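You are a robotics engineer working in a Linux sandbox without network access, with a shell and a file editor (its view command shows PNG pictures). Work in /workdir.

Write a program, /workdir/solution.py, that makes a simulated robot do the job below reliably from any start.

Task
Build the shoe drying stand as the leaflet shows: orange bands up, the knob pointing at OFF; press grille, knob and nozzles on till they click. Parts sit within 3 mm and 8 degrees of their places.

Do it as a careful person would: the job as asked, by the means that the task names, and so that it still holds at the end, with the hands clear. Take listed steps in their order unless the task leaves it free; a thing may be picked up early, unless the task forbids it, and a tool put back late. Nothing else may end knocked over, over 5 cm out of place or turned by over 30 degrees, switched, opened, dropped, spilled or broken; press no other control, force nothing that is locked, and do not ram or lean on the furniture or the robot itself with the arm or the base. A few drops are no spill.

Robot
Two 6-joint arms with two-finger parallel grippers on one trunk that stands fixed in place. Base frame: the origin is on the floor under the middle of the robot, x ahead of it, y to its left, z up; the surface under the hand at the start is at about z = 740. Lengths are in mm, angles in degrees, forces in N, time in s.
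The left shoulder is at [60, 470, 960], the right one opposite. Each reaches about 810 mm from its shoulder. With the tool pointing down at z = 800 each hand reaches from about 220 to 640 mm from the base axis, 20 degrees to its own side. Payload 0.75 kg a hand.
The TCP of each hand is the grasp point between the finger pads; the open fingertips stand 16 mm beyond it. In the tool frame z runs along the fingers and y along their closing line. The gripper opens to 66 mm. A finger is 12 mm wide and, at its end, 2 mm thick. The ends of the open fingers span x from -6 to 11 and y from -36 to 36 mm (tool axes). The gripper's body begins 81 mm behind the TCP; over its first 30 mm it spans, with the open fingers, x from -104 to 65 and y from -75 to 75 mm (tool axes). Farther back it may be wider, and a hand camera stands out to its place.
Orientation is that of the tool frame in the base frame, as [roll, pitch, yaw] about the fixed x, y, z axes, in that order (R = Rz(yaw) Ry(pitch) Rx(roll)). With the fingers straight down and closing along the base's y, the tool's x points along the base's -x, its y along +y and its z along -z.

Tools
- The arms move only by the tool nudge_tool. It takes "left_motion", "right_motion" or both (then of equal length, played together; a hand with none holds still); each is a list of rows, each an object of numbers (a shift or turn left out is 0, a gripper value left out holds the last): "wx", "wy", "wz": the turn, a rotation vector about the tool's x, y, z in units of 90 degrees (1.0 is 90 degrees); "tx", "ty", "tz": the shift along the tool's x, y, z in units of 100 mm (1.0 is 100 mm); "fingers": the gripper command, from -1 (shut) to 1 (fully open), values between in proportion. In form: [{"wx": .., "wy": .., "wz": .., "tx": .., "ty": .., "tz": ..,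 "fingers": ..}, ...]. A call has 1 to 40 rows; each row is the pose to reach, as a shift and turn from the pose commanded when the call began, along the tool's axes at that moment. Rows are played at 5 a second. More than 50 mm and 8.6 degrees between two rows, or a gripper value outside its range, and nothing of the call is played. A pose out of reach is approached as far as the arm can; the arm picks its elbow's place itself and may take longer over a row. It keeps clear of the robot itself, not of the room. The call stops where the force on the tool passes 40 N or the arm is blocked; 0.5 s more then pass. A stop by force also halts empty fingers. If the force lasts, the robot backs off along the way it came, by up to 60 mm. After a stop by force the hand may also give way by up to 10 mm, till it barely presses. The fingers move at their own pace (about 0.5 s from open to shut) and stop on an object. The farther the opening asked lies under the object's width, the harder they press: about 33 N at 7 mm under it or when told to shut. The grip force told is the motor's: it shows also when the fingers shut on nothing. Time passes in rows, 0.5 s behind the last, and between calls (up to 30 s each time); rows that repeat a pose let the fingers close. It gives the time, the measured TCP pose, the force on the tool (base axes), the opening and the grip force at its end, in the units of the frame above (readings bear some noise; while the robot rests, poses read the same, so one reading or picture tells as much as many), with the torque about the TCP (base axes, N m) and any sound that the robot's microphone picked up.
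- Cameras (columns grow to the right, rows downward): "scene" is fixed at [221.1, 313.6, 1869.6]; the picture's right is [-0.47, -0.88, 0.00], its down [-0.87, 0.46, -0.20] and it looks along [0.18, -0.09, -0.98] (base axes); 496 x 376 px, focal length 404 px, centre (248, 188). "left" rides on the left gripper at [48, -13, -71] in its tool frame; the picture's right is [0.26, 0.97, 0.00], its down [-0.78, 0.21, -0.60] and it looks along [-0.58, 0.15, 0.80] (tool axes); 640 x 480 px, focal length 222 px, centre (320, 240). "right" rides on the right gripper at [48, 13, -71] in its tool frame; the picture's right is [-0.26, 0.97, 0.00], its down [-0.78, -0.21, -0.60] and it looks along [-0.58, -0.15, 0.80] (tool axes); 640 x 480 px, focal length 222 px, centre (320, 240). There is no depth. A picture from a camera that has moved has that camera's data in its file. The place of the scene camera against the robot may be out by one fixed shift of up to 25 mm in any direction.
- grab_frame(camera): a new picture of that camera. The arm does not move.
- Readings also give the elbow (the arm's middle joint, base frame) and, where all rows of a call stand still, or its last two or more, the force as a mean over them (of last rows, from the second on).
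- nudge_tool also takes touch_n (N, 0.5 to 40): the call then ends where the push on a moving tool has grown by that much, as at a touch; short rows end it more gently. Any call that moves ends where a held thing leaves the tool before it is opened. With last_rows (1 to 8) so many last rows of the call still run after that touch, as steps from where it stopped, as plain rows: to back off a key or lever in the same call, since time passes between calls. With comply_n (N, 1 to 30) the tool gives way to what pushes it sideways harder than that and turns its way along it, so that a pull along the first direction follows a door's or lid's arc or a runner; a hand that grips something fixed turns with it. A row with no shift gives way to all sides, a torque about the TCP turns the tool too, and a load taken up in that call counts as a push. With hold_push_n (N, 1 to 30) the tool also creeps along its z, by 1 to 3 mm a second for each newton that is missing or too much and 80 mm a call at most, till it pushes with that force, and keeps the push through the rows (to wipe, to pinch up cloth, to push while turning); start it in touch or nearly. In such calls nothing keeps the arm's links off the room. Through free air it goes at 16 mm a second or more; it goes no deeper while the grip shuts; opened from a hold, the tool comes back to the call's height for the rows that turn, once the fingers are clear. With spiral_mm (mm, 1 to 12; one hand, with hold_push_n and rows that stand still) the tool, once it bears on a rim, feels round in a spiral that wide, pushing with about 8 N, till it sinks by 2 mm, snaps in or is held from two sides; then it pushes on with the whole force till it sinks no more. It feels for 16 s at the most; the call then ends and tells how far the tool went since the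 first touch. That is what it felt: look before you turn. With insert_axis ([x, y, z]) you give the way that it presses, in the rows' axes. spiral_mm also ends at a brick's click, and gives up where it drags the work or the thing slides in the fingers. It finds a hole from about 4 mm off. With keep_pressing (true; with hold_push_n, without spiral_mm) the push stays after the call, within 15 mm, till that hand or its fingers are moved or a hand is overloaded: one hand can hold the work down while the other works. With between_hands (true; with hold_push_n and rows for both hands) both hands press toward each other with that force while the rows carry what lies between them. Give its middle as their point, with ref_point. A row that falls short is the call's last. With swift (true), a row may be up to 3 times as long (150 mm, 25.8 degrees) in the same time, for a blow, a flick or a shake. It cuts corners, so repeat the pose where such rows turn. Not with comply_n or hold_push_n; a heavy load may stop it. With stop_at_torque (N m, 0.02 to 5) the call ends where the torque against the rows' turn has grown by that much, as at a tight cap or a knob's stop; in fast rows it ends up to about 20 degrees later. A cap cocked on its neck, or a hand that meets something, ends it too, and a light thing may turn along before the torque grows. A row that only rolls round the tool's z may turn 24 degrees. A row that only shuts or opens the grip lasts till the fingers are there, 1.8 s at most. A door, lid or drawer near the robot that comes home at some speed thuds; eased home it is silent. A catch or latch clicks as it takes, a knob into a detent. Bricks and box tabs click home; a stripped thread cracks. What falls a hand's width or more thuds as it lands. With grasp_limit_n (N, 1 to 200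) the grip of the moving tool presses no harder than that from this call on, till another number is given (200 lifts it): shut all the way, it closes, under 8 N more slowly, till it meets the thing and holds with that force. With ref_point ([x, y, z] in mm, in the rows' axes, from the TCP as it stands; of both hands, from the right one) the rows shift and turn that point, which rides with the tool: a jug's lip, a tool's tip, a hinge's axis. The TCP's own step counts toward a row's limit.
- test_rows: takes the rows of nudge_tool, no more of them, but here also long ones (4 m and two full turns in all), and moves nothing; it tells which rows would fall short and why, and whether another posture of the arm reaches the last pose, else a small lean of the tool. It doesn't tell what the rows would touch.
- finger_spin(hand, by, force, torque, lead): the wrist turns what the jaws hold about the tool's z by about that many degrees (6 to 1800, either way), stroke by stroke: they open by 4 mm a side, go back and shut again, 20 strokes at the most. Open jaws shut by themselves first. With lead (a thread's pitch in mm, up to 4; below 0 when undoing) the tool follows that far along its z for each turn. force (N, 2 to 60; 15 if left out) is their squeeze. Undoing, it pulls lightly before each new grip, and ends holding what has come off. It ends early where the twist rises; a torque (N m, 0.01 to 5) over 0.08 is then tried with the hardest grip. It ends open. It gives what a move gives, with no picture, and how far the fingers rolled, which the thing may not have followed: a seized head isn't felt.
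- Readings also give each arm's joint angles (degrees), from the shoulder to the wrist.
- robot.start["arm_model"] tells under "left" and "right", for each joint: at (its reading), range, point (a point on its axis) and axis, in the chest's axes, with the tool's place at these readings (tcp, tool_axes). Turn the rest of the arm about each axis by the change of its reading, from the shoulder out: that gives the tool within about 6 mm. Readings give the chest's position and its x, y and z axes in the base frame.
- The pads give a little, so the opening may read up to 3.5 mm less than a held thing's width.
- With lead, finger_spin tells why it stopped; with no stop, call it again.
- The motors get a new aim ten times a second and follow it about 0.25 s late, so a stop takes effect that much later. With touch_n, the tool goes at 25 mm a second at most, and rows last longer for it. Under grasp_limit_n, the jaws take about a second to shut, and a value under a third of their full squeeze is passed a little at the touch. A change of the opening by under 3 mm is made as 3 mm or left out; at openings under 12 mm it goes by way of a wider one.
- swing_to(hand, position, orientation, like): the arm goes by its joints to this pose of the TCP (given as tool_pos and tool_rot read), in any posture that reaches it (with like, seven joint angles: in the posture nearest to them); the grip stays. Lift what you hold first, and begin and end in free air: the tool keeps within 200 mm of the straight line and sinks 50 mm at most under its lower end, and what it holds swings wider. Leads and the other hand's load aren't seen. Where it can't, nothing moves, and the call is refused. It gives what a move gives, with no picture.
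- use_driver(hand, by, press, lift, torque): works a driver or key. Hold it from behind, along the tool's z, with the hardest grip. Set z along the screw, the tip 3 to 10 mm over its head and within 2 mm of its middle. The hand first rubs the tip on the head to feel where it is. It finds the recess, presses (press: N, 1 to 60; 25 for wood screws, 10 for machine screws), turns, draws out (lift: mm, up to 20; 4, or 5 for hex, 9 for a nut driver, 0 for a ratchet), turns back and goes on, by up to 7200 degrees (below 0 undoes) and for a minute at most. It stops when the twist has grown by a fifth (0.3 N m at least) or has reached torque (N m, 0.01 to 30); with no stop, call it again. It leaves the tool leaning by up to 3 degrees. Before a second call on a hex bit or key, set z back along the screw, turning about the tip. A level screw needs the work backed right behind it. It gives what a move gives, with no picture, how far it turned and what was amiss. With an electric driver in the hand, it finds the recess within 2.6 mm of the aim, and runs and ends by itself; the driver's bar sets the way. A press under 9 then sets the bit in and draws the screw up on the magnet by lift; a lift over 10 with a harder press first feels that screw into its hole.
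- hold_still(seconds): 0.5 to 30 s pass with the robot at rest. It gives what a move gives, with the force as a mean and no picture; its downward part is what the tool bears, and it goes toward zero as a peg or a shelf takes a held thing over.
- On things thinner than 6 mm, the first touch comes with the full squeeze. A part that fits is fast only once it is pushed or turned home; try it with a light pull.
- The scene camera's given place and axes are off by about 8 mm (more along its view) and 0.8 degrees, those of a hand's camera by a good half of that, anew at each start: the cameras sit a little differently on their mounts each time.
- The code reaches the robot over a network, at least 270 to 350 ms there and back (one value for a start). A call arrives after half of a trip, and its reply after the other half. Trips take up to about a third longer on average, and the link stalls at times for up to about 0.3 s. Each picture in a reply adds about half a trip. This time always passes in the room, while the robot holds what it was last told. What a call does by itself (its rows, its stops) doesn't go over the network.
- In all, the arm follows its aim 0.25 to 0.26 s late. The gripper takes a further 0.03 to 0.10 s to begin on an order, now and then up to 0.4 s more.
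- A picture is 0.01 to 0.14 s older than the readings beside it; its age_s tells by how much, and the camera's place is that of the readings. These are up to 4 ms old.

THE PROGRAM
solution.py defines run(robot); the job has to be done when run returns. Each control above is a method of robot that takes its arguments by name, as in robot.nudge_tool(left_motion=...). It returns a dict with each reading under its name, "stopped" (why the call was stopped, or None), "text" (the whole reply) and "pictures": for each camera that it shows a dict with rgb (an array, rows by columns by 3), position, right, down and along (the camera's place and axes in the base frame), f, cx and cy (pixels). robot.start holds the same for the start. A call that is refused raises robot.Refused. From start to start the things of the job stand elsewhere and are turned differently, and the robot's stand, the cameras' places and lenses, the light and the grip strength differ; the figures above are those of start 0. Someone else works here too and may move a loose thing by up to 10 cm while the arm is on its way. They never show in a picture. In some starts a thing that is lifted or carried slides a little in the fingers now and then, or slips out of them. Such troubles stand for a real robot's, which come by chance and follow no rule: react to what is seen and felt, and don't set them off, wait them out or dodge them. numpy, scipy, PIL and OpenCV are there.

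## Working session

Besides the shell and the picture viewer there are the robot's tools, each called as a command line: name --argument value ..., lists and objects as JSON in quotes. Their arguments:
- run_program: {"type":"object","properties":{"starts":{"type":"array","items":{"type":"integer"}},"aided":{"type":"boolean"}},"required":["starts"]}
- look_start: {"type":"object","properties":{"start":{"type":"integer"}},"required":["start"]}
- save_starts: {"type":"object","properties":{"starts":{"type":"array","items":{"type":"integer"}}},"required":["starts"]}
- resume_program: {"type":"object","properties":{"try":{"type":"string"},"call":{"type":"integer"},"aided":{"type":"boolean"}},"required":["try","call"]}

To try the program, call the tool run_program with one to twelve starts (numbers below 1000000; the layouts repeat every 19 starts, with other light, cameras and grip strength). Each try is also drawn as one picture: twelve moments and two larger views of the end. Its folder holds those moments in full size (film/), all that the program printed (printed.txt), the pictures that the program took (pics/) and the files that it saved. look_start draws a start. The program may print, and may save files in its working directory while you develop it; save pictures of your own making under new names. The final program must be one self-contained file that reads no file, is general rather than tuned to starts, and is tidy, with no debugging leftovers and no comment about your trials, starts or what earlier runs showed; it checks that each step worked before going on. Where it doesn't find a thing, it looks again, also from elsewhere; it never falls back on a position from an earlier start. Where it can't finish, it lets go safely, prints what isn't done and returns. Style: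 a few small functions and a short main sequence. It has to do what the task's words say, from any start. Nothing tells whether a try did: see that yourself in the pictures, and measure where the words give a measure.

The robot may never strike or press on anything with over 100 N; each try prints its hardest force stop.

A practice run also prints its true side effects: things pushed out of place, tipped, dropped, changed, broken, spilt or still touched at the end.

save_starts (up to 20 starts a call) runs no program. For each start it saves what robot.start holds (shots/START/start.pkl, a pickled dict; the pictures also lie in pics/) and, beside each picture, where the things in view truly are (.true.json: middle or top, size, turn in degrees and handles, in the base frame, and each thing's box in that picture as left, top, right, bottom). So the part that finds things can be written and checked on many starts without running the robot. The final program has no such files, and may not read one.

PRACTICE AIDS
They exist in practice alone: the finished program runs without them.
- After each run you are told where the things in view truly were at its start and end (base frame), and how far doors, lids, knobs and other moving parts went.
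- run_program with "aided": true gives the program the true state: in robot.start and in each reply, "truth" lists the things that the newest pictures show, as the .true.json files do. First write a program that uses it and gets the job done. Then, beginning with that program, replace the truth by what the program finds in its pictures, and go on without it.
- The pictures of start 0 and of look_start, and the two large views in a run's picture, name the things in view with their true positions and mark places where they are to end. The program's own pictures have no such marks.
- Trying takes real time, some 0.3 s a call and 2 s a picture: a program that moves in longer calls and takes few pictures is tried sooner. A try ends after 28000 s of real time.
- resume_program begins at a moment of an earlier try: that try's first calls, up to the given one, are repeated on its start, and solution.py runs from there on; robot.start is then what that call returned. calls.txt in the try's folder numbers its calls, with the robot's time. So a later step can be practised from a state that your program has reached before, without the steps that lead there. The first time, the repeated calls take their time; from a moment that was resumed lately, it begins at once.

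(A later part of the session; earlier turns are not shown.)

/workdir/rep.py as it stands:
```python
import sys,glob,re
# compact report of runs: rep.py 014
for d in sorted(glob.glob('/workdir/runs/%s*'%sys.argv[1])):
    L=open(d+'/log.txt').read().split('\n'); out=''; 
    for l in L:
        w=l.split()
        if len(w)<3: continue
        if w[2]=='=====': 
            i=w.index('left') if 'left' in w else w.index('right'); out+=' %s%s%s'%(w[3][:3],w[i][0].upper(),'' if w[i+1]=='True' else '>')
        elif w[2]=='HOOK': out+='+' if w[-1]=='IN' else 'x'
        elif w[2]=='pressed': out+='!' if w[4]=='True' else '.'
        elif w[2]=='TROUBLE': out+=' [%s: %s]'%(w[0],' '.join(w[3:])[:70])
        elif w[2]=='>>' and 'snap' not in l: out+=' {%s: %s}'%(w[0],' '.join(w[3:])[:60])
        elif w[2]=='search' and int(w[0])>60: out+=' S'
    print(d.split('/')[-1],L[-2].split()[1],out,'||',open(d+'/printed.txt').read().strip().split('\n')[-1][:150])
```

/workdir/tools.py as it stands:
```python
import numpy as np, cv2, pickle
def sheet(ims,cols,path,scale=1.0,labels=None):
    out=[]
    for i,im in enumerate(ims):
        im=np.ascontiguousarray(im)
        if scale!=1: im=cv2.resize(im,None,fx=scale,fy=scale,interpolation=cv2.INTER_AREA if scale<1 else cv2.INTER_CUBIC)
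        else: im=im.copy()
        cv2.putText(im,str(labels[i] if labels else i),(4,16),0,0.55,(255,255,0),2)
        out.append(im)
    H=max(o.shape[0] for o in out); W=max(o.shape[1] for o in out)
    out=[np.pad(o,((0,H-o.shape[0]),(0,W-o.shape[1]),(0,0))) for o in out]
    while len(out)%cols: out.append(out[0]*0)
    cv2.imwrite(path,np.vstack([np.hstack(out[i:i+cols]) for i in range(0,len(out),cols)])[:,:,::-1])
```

run_program --starts '[85,86,87,89,90,91,92,93,94,95,96,97]'

```text
start 85: the program ran to its end; ended at 1214 s after 492 calls; force stops 0; side effects: none; picture: runs/033_start85/film.png
truly, at the start (base frame, mm): drying stand base middle [513.0, 225.0, 778.0], turned -90.0 degrees; drip cup middle [500.0, 709.0, 747.0], turned -68.0 degrees; short air tube middle [369.0, 69.0, 782.0], turned -6.0 degrees; cedar insert middle [359.0, 549.0, 755.0], turned 108.0 degrees; drip cup middle [438.0, -112.0, 747.0], turned -145.0 degrees; short air tube middle [554.0, 462.0, 782.0], turned 93.0 degrees; cedar insert middle [286.0, 355.0, 755.0], turned 143.0 degrees; drip cup middle [391.0, 460.0, 747.0], turned -128.0 degrees; long air tube middle [440.0, -221.0, 805.0], turned -41.0 degrees; cedar insert middle [380.0, 271.0, 755.0], turned -74.0 degrees; drip cup middle [620.0, -81.0, 747.0], turned 6.0 degrees; long air tube middle [670.0, 592.0, 805.0], turned -74.0 degrees; cedar insert middle [605.0, -208.0, 755.0], turned -54.0 degrees; air filter middle [303.0, 267.0, 749.0], turned -93.0 degrees; air nozzle middle [424.0, 575.0, 761.0], turned -108.0 degrees; air nozzle middle [642.0, 247.0, 761.0], turned -71.0 degrees
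truly, at the end (base frame, mm): drying stand base middle [513.0, 225.0, 778.0], turned -90.0 degrees; drip cup middle [545.0, 357.0, 793.0], turned -163.0 degrees; short air tube middle [545.0, 269.0, 832.0], turned -3.0 degrees; drip cup middle [545.0, 93.0, 793.0], turned 155.0 degrees; short air tube middle [545.0, 357.0, 832.0], turned 14.0 degrees; drip cup middle [545.0, 269.0, 793.0], turned 173.0 degrees; long air tube middle [545.0, 93.0, 855.0], turned -83.0 degrees; drip cup middle [545.0, 181.0, 793.0], turned -172.0 degrees; long air tube middle [545.0, 181.0, 855.0], turned -71.0 degrees; air filter middle [474.0, 313.0, 795.0], turned -111.0 degrees; air nozzle middle [545.0, 357.0, 886.0], turned 91.0 degrees; air nozzle middle [545.0, 269.0, 885.0], turned -147.0 degrees; air nozzle middle [545.0, 181.0, 930.0], turned 89.0 degrees; air nozzle middle [545.0, 93.0, 930.0], turned -171.0 degrees; filter grille middle [473.0, 313.0, 798.0], turned -100.0 degrees; timer knob middle [473.0, 137.0, 796.0], turned -90.0 degrees
The stand is built.

start 86: the program ran to its end; ended at 889 s after 398 calls; force stops 0; side effects: none; picture: runs/033_start86/film.png
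truly, at the start (base frame, mm): drying stand base middle [552.0, 261.0, 778.0], turned 85.0 degrees; drip cup middle [360.0, 671.0, 747.0], turned 147.0 degrees; short air tube middle [668.0, -33.0, 782.0], turned -154.0 degrees; cedar insert middle [692.0, 463.0, 755.0], turned -17.0 degrees; drip cup middle [401.0, 97.0, 747.0], turned 79.0 degrees; short air tube middle [683.0, 183.0, 782.0], turned 66.0 degrees; cedar insert middle [606.0, 492.0, 755.0], turned -20.0 degrees; drip cup middle [485.0, 605.0, 747.0], turned 70.0 degrees; long air tube middle [413.0, -101.0, 805.0], turned -53.0 degrees; cedar insert middle [671.0, 120.0, 755.0], turned 7.0 degrees; drip cup middle [415.0, -15.0, 747.0], turned 121.0 degrees; long air tube middle [597.0, 658.0, 805.0], turned 10.0 degrees; cedar insert middle [312.0, -140.0, 755.0], turned 81.0 degrees; air filter middle [343.0, 232.0, 749.0], turned 89.0 degrees; air nozzle middle [692.0, 279.0, 761.0], turned -129.0 degrees; air nozzle middle [574.0, 559.0, 761.0], turned 119.0 degrees
truly, at the end (base frame, mm): drying stand base middle [552.0, 261.0, 778.0], turned 85.0 degrees; drip cup middle [531.0, 396.0, 793.0], turned 66.0 degrees; short air tube middle [508.0, 132.0, 832.0], turned 146.0 degrees; cedar insert middle [692.0, 463.0, 755.0], turned -17.0 degrees; drip cup middle [516.0, 220.0, 793.0], turned 164.0 degrees; short air tube middle [516.0, 220.0, 832.0], turned 13.0 degrees; cedar insert middle [606.0, 492.0, 755.0], turned -20.0 degrees; drip cup middle [523.0, 308.0, 793.0], turned -85.0 degrees; long air tube middle [524.0, 308.0, 855.0], turned -63.0 degrees; cedar insert middle [690.0, 45.0, 755.0], turned 7.0 degrees; drip cup middle [509.0, 132.0, 793.0], turned 106.0 degrees; long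 air tube middle [532.0, 395.0, 855.0], turned -65.0 degrees; cedar insert middle [509.0, 132.0, 874.0], turned 104.0 degrees; air filter middle [585.0, 169.0, 795.0], turned -24.0 degrees; air nozzle middle [692.0, 279.0, 761.0], turned -129.0 degrees; air nozzle middle [574.0, 559.0, 761.0], turned 119.0 degrees
Trying again: the cedar insert is not where it was.
Trying again: no grasp of the cedar insert leads to its place.
Trying again: no grasp of the cedar insert leads to its place.
Trying again: no grasp of the cedar insert leads to its place.
Trying again: no grasp of the cedar insert leads to its place.
Trying again: no grasp of the cedar insert leads to its place.
Trying again: no grasp of the cedar insert leads to its place.
Trying again: no grasp of the cedar insert leads to its place.
Trying again: no grasp of the cedar insert leads to its place.
Trying again: no grasp of the cedar insert leads to its place.
Trying again: no grasp of the cedar insert leads to its place.
Trying again: no grasp of the cedar insert leads to its place.
Trying again: no grasp of the cedar insert leads to its place.
Trying again: no grasp of the cedar insert leads to its place.
Trying again: no grasp of the cedar insert leads to its place.
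Trying again: no grasp of the cedar insert leads to its place.
Stopped: a cedar insert could not be fitted. Not fitted: cedar insert, cedar insert, cedar insert, nozzle, nozzle, nozzle, nozzle.

start 87: the program ran to its end; ended at 1365 s after 528 calls; force stops 0; side effects: none; picture: runs/033_start87/film.png
truly, at the start (base frame, mm): drying stand base middle [510.0, 277.0, 778.0], turned -104.0 degrees; drip cup middle [293.0, 736.0, 747.0], turned 114.0 degrees; short air tube middle [446.0, -209.0, 782.0], turned -21.0 degrees; cedar insert middle [557.0, 687.0, 755.0], turned 24.0 degrees; drip cup middle [349.0, -33.0, 747.0], turned -17.0 degrees; short air tube middle [648.0, 636.0, 782.0], turned 78.0 degrees; cedar insert middle [394.0, 692.0, 755.0], turned -60.0 degrees; drip cup middle [433.0, 540.0, 747.0], turned -160.0 degrees; long air tube middle [273.0, 246.0, 805.0], turned 150.0 degrees; cedar insert middle [346.0, 263.0, 755.0], turned 23.0 degrees; drip cup middle [325.0, -171.0, 747.0], turned -161.0 degrees; long air tube middle [328.0, 599.0, 805.0], turned 63.0 degrees; cedar insert middle [333.0, 44.0, 755.0], turned -172.0 degrees; air filter middle [571.0, -48.0, 749.0], turned -57.0 degrees; air nozzle middle [582.0, 537.0, 761.0], turned -134.0 degrees; air nozzle middle [348.0, 472.0, 761.0], turned -170.0 degrees
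truly, at the end (base frame, mm): drying stand base middle [510.0, 277.0, 778.0], turned -104.0 degrees; drip cup middle [572.0, 398.0, 793.0], turned 143.0 degrees; short air tube middle [552.0, 312.0, 832.0], turned -61.0 degrees; drip cup middle [531.0, 227.0, 793.0], turned -131.0 degrees; short air tube middle [572.0, 398.0, 832.0], turned 143.0 degrees; drip cup middle [552.0, 312.0, 793.0], turned 155.0 degrees; long air tube middle [511.0, 141.0, 855.0], turned -90.0 degrees; drip cup middle [510.0, 142.0, 793.0], turned -32.0 degrees; long air tube middle [531.0, 227.0, 855.0], turned -49.0 degrees; air nozzle middle [572.0, 398.0, 885.0], turned 88.0 degrees; air nozzle middle [552.0, 312.0, 885.0], turned 172.0 degrees; air nozzle middle [531.0, 227.0, 930.0], turned 97.0 degrees; air nozzle middle [511.0, 141.0, 930.0], turned -159.0 degrees; filter grille middle [492.0, 372.0, 798.0], turned -149.0 degrees; timer knob middle [451.0, 201.0, 796.0], turned -104.0 degrees; stud block middle [495.0, -705.0, 750.0], turned -90.0 degrees
Trying again: the grille is not where it was.
The stand is built.

start 89: the program ran to its end; ended at 1189 s after 492 calls; force stops 0; side effects: none; picture: runs/033_start89/film.png
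truly, at the start (base frame, mm): drying stand base middle [560.0, 129.0, 778.0], turned -71.0 degrees; drip cup middle [331.0, 541.0, 747.0], turned -104.0 degrees; short air tube middle [577.0, -349.0, 782.0], turned -116.0 degrees; cedar insert middle [723.0, 437.0, 755.0], turned 102.0 degrees; drip cup middle [592.0, -166.0, 747.0], turned 48.0 degrees; short air tube middle [377.0, 377.0, 782.0], turned 58.0 degrees; cedar insert middle [439.0, 548.0, 755.0], turned -160.0 degrees; drip cup middle [515.0, 602.0, 747.0], turned 94.0 degrees; long air tube middle [331.0, 135.0, 805.0], turned -25.0 degrees; cedar insert middle [387.0, -143.0, 755.0], turned -64.0 degrees; drip cup middle [401.0, -215.0, 747.0], turned -5.0 degrees; long air tube middle [538.0, 459.0, 805.0], turned -124.0 degrees; cedar insert middle [318.0, -249.0, 755.0], turned 118.0 degrees; air filter middle [307.0, -23.0, 749.0], turned 40.0 degrees; air nozzle middle [572.0, 379.0, 761.0], turned 113.0 degrees; air nozzle middle [484.0, 387.0, 761.0], turned 177.0 degrees
truly, at the end (base frame, mm): drying stand base middle [557.0, 130.0, 778.0], turned -71.0 degrees; drip cup middle [545.0, 265.0, 793.0], turned -112.0 degrees; short air tube middle [573.0, 182.0, 832.0], turned 179.0 degrees; drip cup middle [630.0, 15.0, 793.0], turned 6.0 degrees; short air tube middle [546.0, 266.0, 832.0], turned 43.0 degrees; drip cup middle [574.0, 182.0, 793.0], turned 153.0 degrees; long air tube middle [630.0, 16.0, 855.0], turned -88.0 degrees; drip cup middle [602.0, 99.0, 793.0], turned -110.0 degrees; long air tube middle [602.0, 98.0, 855.0], turned -106.0 degrees; air filter middle [491.0, 200.0, 795.0], turned 16.0 degrees; air nozzle middle [574.0, 182.0, 885.0], turned -159.0 degrees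; air nozzle middle [546.0, 265.0, 885.0], turned 99.0 degrees; air nozzle middle [631.0, 16.0, 931.0], turned -163.0 degrees; air nozzle middle [602.0, 99.0, 931.0], turned -163.0 degrees; filter grille middle [491.0, 201.0, 798.0], turned -138.0 degrees; timer knob middle [548.0, 34.0, 796.0], turned -75.0 degrees
The stand is built.

start 90: the program ran to its end; ended at 1175 s after 461 calls; force stops 0; side effects: none; picture: runs/033_start90/film.png
truly, at the start (base frame, mm): drying stand base middle [561.0, 132.0, 778.0], turned 65.0 degrees; drip cup middle [468.0, 402.0, 747.0], turned 176.0 degrees; short air tube middle [303.0, 21.0, 782.0], turned -75.0 degrees; cedar insert middle [433.0, 569.0, 755.0], turned 108.0 degrees; drip cup middle [550.0, -111.0, 747.0], turned -7.0 degrees; short air tube middle [450.0, 512.0, 782.0], turned 178.0 degrees; cedar insert middle [575.0, 413.0, 755.0], turned -138.0 degrees; drip cup middle [318.0, 443.0, 747.0], turned 140.0 degrees; long air tube middle [343.0, -59.0, 805.0], turned -62.0 degrees; cedar insert middle [318.0, 115.0, 755.0], turned -64.0 degrees; drip cup middle [393.0, -184.0, 747.0], turned 48.0 degrees; long air tube middle [375.0, 521.0, 805.0], turned -5.0 degrees; cedar insert middle [335.0, 239.0, 755.0], turned 174.0 degrees; air filter middle [272.0, 233.0, 749.0], turned 176.0 degrees; air nozzle middle [623.0, 487.0, 761.0], turned -81.0 degrees; air nozzle middle [520.0, 489.0, 761.0], turned -152.0 degrees
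truly, at the end (base frame, mm): drying stand base middle [559.0, 132.0, 778.0], turned 65.0 degrees; drip cup middle [586.0, 265.0, 793.0], turned -49.0 degrees; short air tube middle [474.0, 27.0, 832.0], turned -10.0 degrees; drip cup middle [510.0, 107.0, 793.0], turned -57.0 degrees; short air tube middle [510.0, 106.0, 832.0], turned 20.0 degrees; drip cup middle [548.0, 186.0, 793.0], turned 32.0 degrees; long air tube middle [549.0, 185.0, 855.0], turned -89.0 degrees; drip cup middle [473.0, 26.0, 793.0], turned -114.0 degrees; long air tube middle [587.0, 265.0, 855.0], turned -87.0 degrees; air filter middle [558.0, 35.0, 795.0], turned 66.0 degrees; air nozzle middle [586.0, 264.0, 930.0], turned 87.0 degrees; air nozzle middle [549.0, 186.0, 930.0], turned -136.0 degrees; air nozzle middle [511.0, 106.0, 886.0], turned 160.0 degrees; air nozzle middle [474.0, 27.0, 885.0], turned -168.0 degrees; filter grille middle [557.0, 36.0, 798.0], turned -155.0 degrees; timer knob middle [633.0, 195.0, 796.0], turned 65.0 degrees
The stand is built.

start 91: the program ran to its end; ended at 1399 s after 545 calls; force stops 0; side effects: none; picture: runs/033_start91/film.png
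truly, at the start (base frame, mm): drying stand base middle [529.0, 210.0, 778.0], turned -94.0 degrees; drip cup middle [439.0, 693.0, 747.0], turned -113.0 degrees; short air tube middle [602.0, -144.0, 782.0], turned -128.0 degrees; cedar insert middle [517.0, 533.0, 755.0], turned -84.0 degrees; drip cup middle [515.0, -206.0, 747.0], turned 46.0 degrees; short air tube middle [314.0, 371.0, 782.0], turned 150.0 degrees; cedar insert middle [442.0, 545.0, 755.0], turned 61.0 degrees; drip cup middle [373.0, 509.0, 747.0], turned 156.0 degrees; long air tube middle [490.0, -63.0, 805.0], turned 150.0 degrees; cedar insert middle [354.0, -241.0, 755.0], turned 7.0 degrees; drip cup middle [410.0, -15.0, 747.0], turned 15.0 degrees; long air tube middle [403.0, 376.0, 805.0], turned -163.0 degrees; cedar insert middle [317.0, 46.0, 755.0], turned -64.0 degrees; air filter middle [489.0, 471.0, 749.0], turned 156.0 degrees; air nozzle middle [746.0, 608.0, 761.0], turned -19.0 degrees; air nozzle middle [339.0, 676.0, 761.0], turned -62.0 degrees
truly, at the end (base frame, mm): drying stand base middle [529.0, 210.0, 778.0], turned -94.0 degrees; drip cup middle [570.0, 340.0, 793.0], turned 176.0 degrees; short air tube middle [564.0, 252.0, 832.0], turned 2.0 degrees; drip cup middle [552.0, 76.0, 793.0], turned -31.0 degrees; short air tube middle [571.0, 340.0, 832.0], turned 42.0 degrees; drip cup middle [564.0, 252.0, 793.0], turned 164.0 degrees; long air tube middle [551.0, 76.0, 855.0], turned -176.0 degrees; cedar insert middle [550.0, 76.0, 919.0], turned -9.0 degrees; drip cup middle [558.0, 164.0, 793.0], turned 50.0 degrees; long air tube middle [558.0, 164.0, 855.0], turned 114.0 degrees; air filter middle [496.0, 302.0, 795.0], turned -171.0 degrees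; air nozzle middle [564.0, 252.0, 886.0], turned -177.0 degrees; air nozzle middle [570.0, 340.0, 885.0], turned 83.0 degrees; air nozzle middle [552.0, 77.0, 931.0], turned -153.0 degrees; air nozzle middle [558.0, 164.0, 930.0], turned -151.0 degrees; filter grille middle [496.0, 301.0, 798.0], turned -17.0 degrees
Trying again: the drip cup is not where it was.
The stand is built.

start 92: the program ran to its end; ended at 1122 s after 452 calls; force stops 0; side effects: none; picture: runs/033_start92/film.png
truly, at the start (base frame, mm): drying stand base middle [520.0, 114.0, 778.0], turned -92.0 degrees; drip cup middle [671.0, 372.0, 747.0], turned 154.0 degrees; short air tube middle [403.0, -138.0, 782.0], turned -37.0 degrees; cedar insert middle [382.0, 535.0, 755.0], turned -167.0 degrees; drip cup middle [377.0, -261.0, 747.0], turned -86.0 degrees; short air tube middle [628.0, 451.0, 782.0], turned 65.0 degrees; cedar insert middle [522.0, 331.0, 755.0], turned -14.0 degrees; drip cup middle [378.0, 303.0, 747.0], turned 26.0 degrees; long air tube middle [486.0, -149.0, 805.0], turned -120.0 degrees; cedar insert middle [333.0, 75.0, 755.0], turned 24.0 degrees; drip cup middle [401.0, -342.0, 747.0], turned 9.0 degrees; long air tube middle [459.0, 499.0, 805.0], turned 174.0 degrees; cedar insert middle [548.0, -120.0, 755.0], turned 158.0 degrees; air filter middle [386.0, 18.0, 749.0], turned -17.0 degrees; air nozzle middle [526.0, 501.0, 761.0], turned 126.0 degrees; air nozzle middle [686.0, 191.0, 761.0], turned -170.0 degrees
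truly, at the end (base frame, mm): drying stand base middle [520.0, 114.0, 778.0], turned -92.0 degrees; drip cup middle [557.0, 245.0, 793.0], turned 80.0 degrees; short air tube middle [553.0, 157.0, 832.0], turned 53.0 degrees; drip cup middle [550.0, 70.0, 793.0], turned 60.0 degrees; short air tube middle [556.0, 245.0, 832.0], turned 54.0 degrees; drip cup middle [553.0, 157.0, 793.0], turned 104.0 degrees; long air tube middle [546.0, -19.0, 855.0], turned -62.0 degrees; cedar insert middle [549.0, 69.0, 919.0], turned 56.0 degrees; drip cup middle [546.0, -19.0, 793.0], turned -83.0 degrees; long air tube middle [550.0, 69.0, 855.0], turned -176.0 degrees; cedar insert middle [546.0, -19.0, 919.0], turned -179.0 degrees; air filter middle [482.0, 204.0, 795.0], turned 136.0 degrees; air nozzle middle [556.0, 245.0, 886.0], turned -140.0 degrees; air nozzle middle [553.0, 157.0, 885.0], turned -171.0 degrees; air nozzle middle [547.0, -19.0, 930.0], turned -126.0 degrees; air nozzle middle [551.0, 70.0, 931.0], turned -164.0 degrees
The stand is built.

start 93: the program ran to its end; ended at 1078 s after 434 calls; force stops 0; side effects: none; picture: runs/033_start93/film.png
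truly, at the start (base frame, mm): drying stand base middle [513.0, 175.0, 778.0], turned -90.0 degrees; drip cup middle [287.0, 560.0, 747.0], turned 154.0 degrees; short air tube middle [651.0, 75.0, 782.0], turned -30.0 degrees; cedar insert middle [490.0, 459.0, 755.0], turned 112.0 degrees; drip cup middle [300.0, -88.0, 747.0], turned 45.0 degrees; short air tube middle [654.0, 531.0, 782.0], turned -141.0 degrees; cedar insert middle [298.0, 342.0, 755.0], turned -133.0 degrees; drip cup middle [409.0, 450.0, 747.0], turned 175.0 degrees; long air tube middle [603.0, -228.0, 805.0], turned -166.0 degrees; cedar insert middle [353.0, 219.0, 755.0], turned -51.0 degrees; drip cup middle [338.0, -196.0, 747.0], turned 127.0 degrees; long air tube middle [386.0, 347.0, 805.0], turned 89.0 degrees; cedar insert middle [390.0, 3.0, 755.0], turned -3.0 degrees; air filter middle [374.0, 157.0, 749.0], turned -78.0 degrees; air nozzle middle [387.0, 582.0, 761.0], turned 38.0 degrees; air nozzle middle [547.0, 544.0, 761.0], turned 159.0 degrees
truly, at the end (base frame, mm): drying stand base middle [513.0, 175.0, 778.0], turned -90.0 degrees; drip cup middle [545.0, 308.0, 793.0], turned -167.0 degrees; short air tube middle [544.0, 219.0, 832.0], turned 39.0 degrees; drip cup middle [545.0, 131.0, 793.0], turned 75.0 degrees; short air tube middle [545.0, 307.0, 832.0], turned 111.0 degrees; drip cup middle [545.0, 219.0, 793.0], turned 45.0 degrees; long air tube middle [545.0, 43.0, 855.0], turned 161.0 degrees; drip cup middle [544.0, 43.0, 793.0], turned -151.0 degrees; long air tube middle [545.0, 131.0, 855.0], turned 23.0 degrees; air filter middle [474.0, 263.0, 795.0], turned -28.0 degrees; air nozzle middle [544.0, 307.0, 886.0], turned 89.0 degrees;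 air nozzle middle [545.0, 219.0, 885.0], turned -162.0 degrees; air nozzle middle [545.0, 44.0, 931.0], turned -107.0 degrees; air nozzle middle [545.0, 131.0, 930.0], turned -165.0 degrees; filter grille middle [473.0, 263.0, 798.0], turned -89.0 degrees; timer knob middle [473.0, 87.0, 796.0], turned -90.0 degrees
The stand is built.

start 94: the program ran to its end; ended at 1219 s after 485 calls; force stops 0; side effects: none; picture: runs/033_start94/film.png
truly, at the start (base frame, mm): drying stand base middle [547.0, 79.0, 778.0], turned -92.0 degrees; drip cup middle [325.0, 571.0, 747.0], turned -37.0 degrees; short air tube middle [653.0, -149.0, 782.0], turned -5.0 degrees; cedar insert middle [301.0, 336.0, 755.0], turned -78.0 degrees; drip cup middle [391.0, 190.0, 747.0], turned 132.0 degrees; short air tube middle [559.0, 510.0, 782.0], turned -20.0 degrees; cedar insert middle [482.0, 280.0, 755.0], turned 179.0 degrees; drip cup middle [367.0, 413.0, 747.0], turned -36.0 degrees; long air tube middle [337.0, -137.0, 805.0], turned -43.0 degrees; cedar insert middle [569.0, -126.0, 755.0], turned 83.0 degrees; drip cup middle [431.0, -241.0, 747.0], turned 3.0 degrees; long air tube middle [635.0, 408.0, 805.0], turned 128.0 degrees; cedar insert middle [337.0, -323.0, 755.0], turned 115.0 degrees; air filter middle [308.0, 24.0, 749.0], turned 3.0 degrees; air nozzle middle [535.0, 651.0, 761.0], turned -25.0 degrees; air nozzle middle [545.0, 337.0, 761.0], turned -95.0 degrees
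truly, at the end (base frame, mm): drying stand base middle [547.0, 79.0, 778.0], turned -92.0 degrees; drip cup middle [583.0, 210.0, 793.0], turned 172.0 degrees; short air tube middle [580.0, 121.0, 832.0], turned -79.0 degrees; drip cup middle [577.0, 34.0, 793.0], turned 93.0 degrees; short air tube middle [584.0, 210.0, 832.0], turned 68.0 degrees; drip cup middle [580.0, 122.0, 793.0], turned -146.0 degrees; long air tube middle [574.0, -54.0, 855.0], turned -6.0 degrees; cedar insert middle [576.0, 34.0, 919.0], turned 158.0 degrees; drip cup middle [573.0, -54.0, 793.0], turned 96.0 degrees; long air tube middle [577.0, 34.0, 855.0], turned 152.0 degrees; air filter middle [510.0, 169.0, 795.0], turned 144.0 degrees; air nozzle middle [584.0, 209.0, 885.0], turned 87.0 degrees; air nozzle middle [581.0, 122.0, 886.0], turned -163.0 degrees; air nozzle middle [578.0, 34.0, 931.0], turned -164.0 degrees; air nozzle middle [574.0, -54.0, 930.0], turned 169.0 degrees; filter grille middle [510.0, 168.0, 798.0], turned 58.0 degrees
Trying again: the cedar insert is not where it was.
The stand is built.

start 95: the program ran to its end; ended at 1182 s after 472 calls; force stops 0; side effects: none; picture: runs/033_start95/film.png
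truly, at the start (base frame, mm): drying stand base middle [464.0, 270.0, 778.0], turned -91.0 degrees; drip cup middle [362.0, 513.0, 747.0], turned -163.0 degrees; short air tube middle [328.0, 55.0, 782.0], turned -122.0 degrees; cedar insert middle [317.0, 586.0, 755.0], turned -146.0 degrees; drip cup middle [264.0, -45.0, 747.0], turned 151.0 degrees; short air tube middle [461.0, 715.0, 782.0], turned -129.0 degrees; cedar insert middle [578.0, 652.0, 755.0], turned -171.0 degrees; drip cup middle [267.0, 683.0, 747.0], turned -121.0 degrees; long air tube middle [427.0, -91.0, 805.0], turned 32.0 degrees; cedar insert middle [331.0, 346.0, 755.0], turned 2.0 degrees; drip cup middle [274.0, -132.0, 747.0], turned 106.0 degrees; long air tube middle [297.0, 418.0, 805.0], turned -107.0 degrees; cedar insert middle [608.0, -75.0, 755.0], turned 172.0 degrees; air filter middle [600.0, 79.0, 749.0], turned -178.0 degrees; air nozzle middle [342.0, 739.0, 761.0], turned 91.0 degrees; air nozzle middle [481.0, 612.0, 761.0], turned 152.0 degrees
truly, at the end (base frame, mm): drying stand base middle [464.0, 270.0, 778.0], turned -91.0 degrees; drip cup middle [496.0, 314.0, 793.0], turned 164.0 degrees; short air tube middle [497.0, 313.0, 832.0], turned 64.0 degrees; drip cup middle [495.0, 226.0, 793.0], turned -80.0 degrees; short air tube middle [499.0, 402.0, 832.0], turned -165.0 degrees; drip cup middle [499.0, 401.0, 793.0], turned 168.0 degrees; long air tube middle [494.0, 138.0, 855.0], turned 115.0 degrees; drip cup middle [493.0, 138.0, 793.0], turned 87.0 degrees; long air tube middle [496.0, 226.0, 855.0], turned -65.0 degrees; cedar insert middle [495.0, 137.0, 919.0], turned 34.0 degrees; air filter middle [427.0, 359.0, 795.0], turned 130.0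 degrees; air nozzle middle [499.0, 401.0, 886.0], turned 68.0 degrees; air nozzle middle [497.0, 314.0, 886.0], turned -160.0 degrees; air nozzle middle [495.0, 226.0, 930.0], turned 70.0 degrees; air nozzle middle [494.0, 139.0, 931.0], turned -101.0 degrees; filter grille middle [426.0, 359.0, 798.0], turned 144.0 degrees
Trying again: the filter is not where it was.
The stand is built.

start 96: the program ran to its end; ended at 1179 s after 458 calls; force stops 0; side effects: none; picture: runs/033_start96/film.png
truly, at the start (base frame, mm): drying stand base middle [525.0, 140.0, 778.0], turned -89.0 degrees; drip cup middle [334.0, 626.0, 747.0], turned -149.0 degrees; short air tube middle [674.0, 64.0, 782.0], turned 48.0 degrees; cedar insert middle [406.0, 352.0, 755.0], turned 61.0 degrees; drip cup middle [559.0, -155.0, 747.0], turned -91.0 degrees; short air tube middle [550.0, 355.0, 782.0], turned 125.0 degrees; cedar insert middle [407.0, 106.0, 755.0], turned -161.0 degrees; drip cup middle [327.0, 236.0, 747.0], turned -109.0 degrees; long air tube middle [294.0, -112.0, 805.0], turned 98.0 degrees; cedar insert middle [336.0, 3.0, 755.0], turned -63.0 degrees; drip cup middle [327.0, -185.0, 747.0], turned 28.0 degrees; long air tube middle [552.0, 443.0, 805.0], turned -166.0 degrees; cedar insert middle [497.0, -237.0, 755.0], turned 123.0 degrees; air filter middle [300.0, 79.0, 749.0], turned 102.0 degrees; air nozzle middle [468.0, 421.0, 761.0], turned -148.0 degrees; air nozzle middle [536.0, 516.0, 761.0], turned -131.0 degrees
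truly, at the end (base frame, mm): drying stand base middle [525.0, 140.0, 778.0], turned -89.0 degrees; drip cup middle [554.0, 272.0, 793.0], turned 152.0 degrees; short air tube middle [555.0, 184.0, 832.0], turned 136.0 degrees; drip cup middle [557.0, 97.0, 793.0], turned -70.0 degrees; short air tube middle [554.0, 272.0, 832.0], turned -98.0 degrees; drip cup middle [555.0, 184.0, 793.0], turned 121.0 degrees; long air tube middle [560.0, 8.0, 855.0], turned -177.0 degrees; cedar insert middle [558.0, 95.0, 919.0], turned -21.0 degrees; drip cup middle [559.0, 8.0, 793.0], turned -60.0 degrees; long air tube middle [557.0, 96.0, 855.0], turned 115.0 degrees; air filter middle [483.0, 226.0, 795.0], turned 59.0 degrees; air nozzle middle [556.0, 184.0, 885.0], turned -161.0 degrees; air nozzle middle [554.0, 272.0, 885.0], turned 83.0 degrees; air nozzle middle [560.0, 9.0, 930.0], turned -161.0 degrees; air nozzle middle [558.0, 96.0, 930.0], turned -151.0 degrees; filter grille middle [483.0, 227.0, 798.0], turned -30.0 degrees
The stand is built.

start 97: the program ran to its end; ended at 1111 s after 450 calls; force stops 0; side effects: none; picture: runs/033_start97/film.png
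truly, at the start (base frame, mm): drying stand base middle [498.0, 207.0, 778.0], turned -95.0 degrees; drip cup middle [290.0, 429.0, 747.0], turned -145.0 degrees; short air tube middle [330.0, 226.0, 782.0], turned -132.0 degrees; cedar insert middle [599.0, 629.0, 755.0], turned 20.0 degrees; drip cup middle [474.0, -53.0, 747.0], turned 113.0 degrees; short air tube middle [666.0, 331.0, 782.0], turned -36.0 degrees; cedar insert middle [511.0, 504.0, 755.0], turned -153.0 degrees; drip cup middle [310.0, 554.0, 747.0], turned -164.0 degrees; long air tube middle [313.0, 26.0, 805.0], turned 5.0 degrees; cedar insert middle [560.0, -205.0, 755.0], turned 152.0 degrees; drip cup middle [356.0, -38.0, 747.0], turned 172.0 degrees; long air tube middle [443.0, 746.0, 805.0], turned -84.0 degrees; cedar insert middle [348.0, -245.0, 755.0], turned 79.0 degrees; air filter middle [470.0, 440.0, 749.0], turned 111.0 degrees; air nozzle middle [377.0, 471.0, 761.0], turned -87.0 degrees; air nozzle middle [317.0, 652.0, 761.0], turned -66.0 degrees
truly, at the end (base frame, mm): drying stand base middle [498.0, 207.0, 778.0], turned -95.0 degrees; drip cup middle [535.0, 248.0, 793.0], turned 130.0 degrees; short air tube middle [534.0, 248.0, 832.0], turned -16.0 degrees; drip cup middle [518.0, 72.0, 793.0], turned 168.0 degrees; short air tube middle [542.0, 336.0, 832.0], turned 69.0 degrees; drip cup middle [542.0, 335.0, 793.0], turned 169.0 degrees; long air tube middle [518.0, 72.0, 855.0], turned 122.0 degrees; drip cup middle [526.0, 160.0, 793.0], turned -172.0 degrees; long air tube middle [526.0, 160.0, 855.0], turned -43.0 degrees; cedar insert middle [519.0, 72.0, 919.0], turned 136.0 degrees; air filter middle [466.0, 298.0, 795.0], turned 27.0 degrees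; air nozzle middle [534.0, 248.0, 885.0], turned -165.0 degrees; air nozzle middle [543.0, 335.0, 886.0], turned 104.0 degrees; air nozzle middle [526.0, 160.0, 930.0], turned -139.0 degrees; air nozzle middle [518.0, 74.0, 931.0], turned -97.0 degrees; filter grille middle [467.0, 298.0, 798.0], turned 178.0 degrees
The stand is built.
```

```bash
cd /workdir && python rep.py 033 2>&1 | cut -c1-260; grep -l leant runs/033*/log.txt; tail -48 runs/033_start86/log.txt | head -24 | cut -c1-200; cat t60.py | head -30; sed -n 50,90p lib.py
```

```text
033_start85 t1206  filL+. griL+.! knoR> knoL+! driL+. driL+. driR> driL+. driR> driL+. shoL+. shoL+. lonL+. lonR> lonL+. cedL+. cedL+. cedL+. cedR> cedL+. nozL+! nozL> nozL+.! nozLx+! nozL+.! || The stand is built.
033_start86 t880  filL+. griL+.! knoL+.! driLx+. driL+. driL+. driL+. shoR> shoL+. shoL+. lonL+. lonL+. cedL+. cedL [288: the cedar insert is not where it was] S cedL [337: no grasp of the cedar insert leads to its place] cedL [341: no grasp of the cedar inser
033_start87 t1356  filR> filL+. griL [83: the grille is not where it was] S griL+! knoL+! driL+. driL+. driL+. driR> driL+. shoL+. shoR> shoL+. lonL+. lonL+. cedL+. cedL+. cedL+. cedL+. nozL+! nozL> nozL+.! nozL+! nozR> nozL+! || The stand is built.
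033_start89 t1179  filL+. griL+.! knoL> knoL+..! driL+. driL+. driR> driL+. driR> driL+... shoL+. shoR> shoL+. lonL+. lonL+. cedL+. cedL+. cedL+. cedR> cedL+. nozL+! nozL+.! nozL+.! nozR+.! || The stand is built.
033_start90 t1168  filL+. griL+..! knoL> knoL+.! driR+. driR> driL+. driL+. driL+. shoL+. shoL+. lonL+. lonL+. cedL+. cedL+. cedL+. cedL+. nozR+.! nozR> nozL+.! nozL+.! nozL+.! || The stand is built.
033_start91 t1391  filL+. griL+.! knoL+! driL+. driL+. driL+. driR> [164: the drip cup is not where it was] S driR> driL+. shoL+. shoR> shoL+. lonL+. lonL+. cedL+. cedL+. cedL+. cedR> cedL+. nozL+! nozL> nozL+.! nozR> nozL+! nozRx+.! || The stand is built.
033_start92 t1115  filLx+. griL+! knoL+! driL+. driL+. driR> driL+. driR+. shoL+. shoL+. lonL+. lonR+. cedL+. cedL+. cedL+. cedR+. nozL+.! nozL+! nozR+.! nozR> nozR+.! || The stand is built.
033_start93 t1070  filL+. griL+.! knoL+.! driL+. driL+. driL+. driR+. shoL+. shoL+. lonL+. lonR+. cedL+. cedL+. cedL+. cedL+. nozL+.! nozL+.! nozR> nozL+.! nozR+.! || The stand is built.
033_start94 t1212  filL+. griL+! knoR+.! driL+. driL+. driL+. driR+. shoL+. shoR> shoL+. lonL+. lonR+. cedL+. cedL+. cedR> [308: the cedar insert is not where it was] S cedR+. cedR+. nozL+! nozL+.! nozR+.! nozR+.! || The stand is built.
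033_start95 t1174  filL [52: the filter is not where it was] S filL+. griL+.! knoL+! driL+. driL+. driL+. driL+. shoL+. shoL+. lonL+. lonL+. cedL+. cedL+. cedL+. cedR> cedL+. nozL+! nozL+! nozL+! nozR+.! || The stand is built.
033_start96 t1170  filL+. griL+! knoR> knoL+.! driL+. driL+. driR> driL+. driR+. shoL+. shoL+. lonL+. lonL+. cedL+. cedL+. cedL+. cedR+... nozL+! nozL+.! nozR+.! nozR+! || The stand is built.
033_start97 t1104  filL+. griL+.! knoL+! driL+. driL+. driL+. driL+. shoL+. shoL+. lonL+. lonL+. cedL+. cedL+. cedR> cedL+. cedR> cedL+. nozL+! nozL+! nozR> nozL+! nozR+.! || The stand is built.
270 t634 refit [ 0.   -0.11 -0.1 ] 0.73
273 t639 closed [ 0.68 -1.35 -0.2 ] 22.50
273 t639 best turn 0 1.44
273 t639 tilt -180 0.01 10.58
275 t644 in hand [-0.07 -1.3  -0.06] [0.38 0.37 0.02] 0.63
275 t644 stand [ 0.15 -1.05 -0.46] 0.73
278 t652 HOOK cedar insert 0 [-3.3 -0.7  5.9] [ 0.9  0.6 -0.8] [-0.2 -0.6 -8. ] IN
279 t654 down -0.10
281 t658 pressed 5 False 0.08
284 t661 on seat [0.61 0.6  0.58 0.31 0.34] [1.03 1.28 0.31]
284 t661 ===== cedar insert left True 7.29 33.00 33.00
286 t666 refit [-0.    0.31 -2.06] 0.65
288 t669 refit [0. 0. 0.] -0.00
288 t669 TROUBLE the cedar insert is not where it was 
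337 t798 base again 0.06 0.43 [-338.48  531.89]
337 t798 stand [-0.14  1.07 -0.2 ] 0.64
337 t798 on seat [ 0.   -0.04 -0.05 -0.06 -0.1 ] [2.79 1.32 0.25]
337 t798 search cedar insert [0.89 0.84 0.65 0.41 0.31 0.3  0.3 ] 0
337 t798 ===== cedar insert left True inf 0.00 0.00
337 t798 TROUBLE no grasp of the cedar insert leads to its place 
341 t817 ===== cedar insert left True inf 0.00 0.00
341 t817 TROUBLE no grasp of the cedar insert leads to its place 
345 t822 ===== cedar insert left True inf 0.00 0.00
345 t822 TROUBLE no grasp of the cedar insert leads to its place 
from lib import *
def first_cal(run):
    f='/workdir/worlds/cal_%s.pkl'%run
    if not os.path.exists(f): pickle.dump(pickle.load(open('/workdir/runs/%s/cases.pkl'%run,'rb')),open(f,'wb'))
    return surveyed(run)
if __name__=='__main__':
    ims=[]
    for run,lo in (('023_start3',76),('023_start3',0),('023_start10',76),('023_start9',0)):
        r=first_cal(run); V=[r.view(n) for n in r.shots if n>lo][:22]
        known=[t for t in r.things if t.kind is not GRILLE]
        if lo and run=='023_start10': V=[r.view(n) for n in r.shots if n>185][:22]
        f=[(s,p,w) for w in ('upright','upside down') for s,p in candidates(V,GRILLE,w,known,0,6)]
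        f.sort(key=lambda x:-x[0]); print(run,lo,[(round(s,2),w,p.middle.round()) for s,p,w in f[:3]])
        p=f[0][1]
        for v in nearest(V,p.middle,6): ims.append(np.clip(zoom(v,p.middle,42,px=250)*2.0,0,255).astype(np.uint8))
    sheet(ims,6,'/tmp/a.png')
def rec_views(path,k,cal=None):
    """views by call number (1-based) with the world's calibration"""
    start,calls=load_rec(path); arms,T=world(k); models={a.side:a.model for a in arms}; gap={'left':66,'right':66}; V={}
    for i,(n,kw,r) in enumerate(calls,1):
        for h in gap:
            if h+'_finger_gap' in r: gap[h]=r[h+'_finger_gap']
        if n=='grab_frame' and kw['camera']!='scene': h=kw['camera']; V[i]=View(r['pictures'][h],models[h],gap[h])
    return V,T,calls,arms
def zoom(view,point,mm,things=(),px=420,marks=()):
    u,z=view.project(point); r=mm*view.focal/z; s=px/(2*r)
    M=np.array([[s,0,px/2-s*u[0]],[0,s,px/2-s*u[1]]]); im=cv2.warpAffine(np.clip(view.rgb,0,255).astype(np.uint8),M,(px,px),flags=cv2.INTER_CUBIC)
    pt=lambda U:((U@M[:,:2].T+M[:,2])*16).astype(np.int32)
    for t in things:
        for P,c in t.kind.patches:
            U,z=view.project(carry(t.pose,P))
            if (z>15).sum()>3: cv2.polylines(im,[cv2.convexHull(pt(U[z>15]))],True,(0,255,0),1,cv2.LINE_AA,4)
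    for P in marks: cv2.polylines(im,[pt(view.project(P)[0])],True,(0,255,255),1,cv2.LINE_AA,4)
    return im
class Replay:
    """plays back a recorded run to the same program"""
    def __init__(self,path):
        self.start,self.calls=load_rec(path); self.n=0; self.Refused=RuntimeError; self.t=0
    def __getattr__(self,name):
        def call(**kw):
            if name!='grab_frame' and self.calls[self.n][0]=='grab_frame': return self.calls[self.n-1][2]
            while name=='grab_frame' and self.calls[self.n][0]!=name: self.n+=1
            n,k,r=self.calls[self.n]; self.n+=1; self.t=r.get('t',self.t); return r
        return call
import build as _b
_b.note=note=lambda *a: None
def states(run):
    d=pickle.load(open('/tmp/st_%s.pkl'%run,'rb')); start,calls=load_rec(run); M={s:ArmModel(start,s) for s in d['cal']}
    for s in M: M[s].correct(d['cal'][s])
    def view(n,gap=66):
        nm,kw,r=calls[n-1]; return View(r['pictures'][kw['camera']],M[kw['camera']],gap)
    d['survey']=[view(i+1) for i,c in enumerate(calls[:39]) if c[0]=='grab_frame']; d['view']=view; d['calls']=calls
    return d
def surveyed(run):
    """calibration + things after the first survey of a run (cached); views by call number"""
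    start,calls=load_rec(run); f='/workdir/worlds/cal_%s.pkl'%run
    M={s:ArmModel(start,s) for s in ('left','right')}; gap={'left':66,'right':66}; G={}
```

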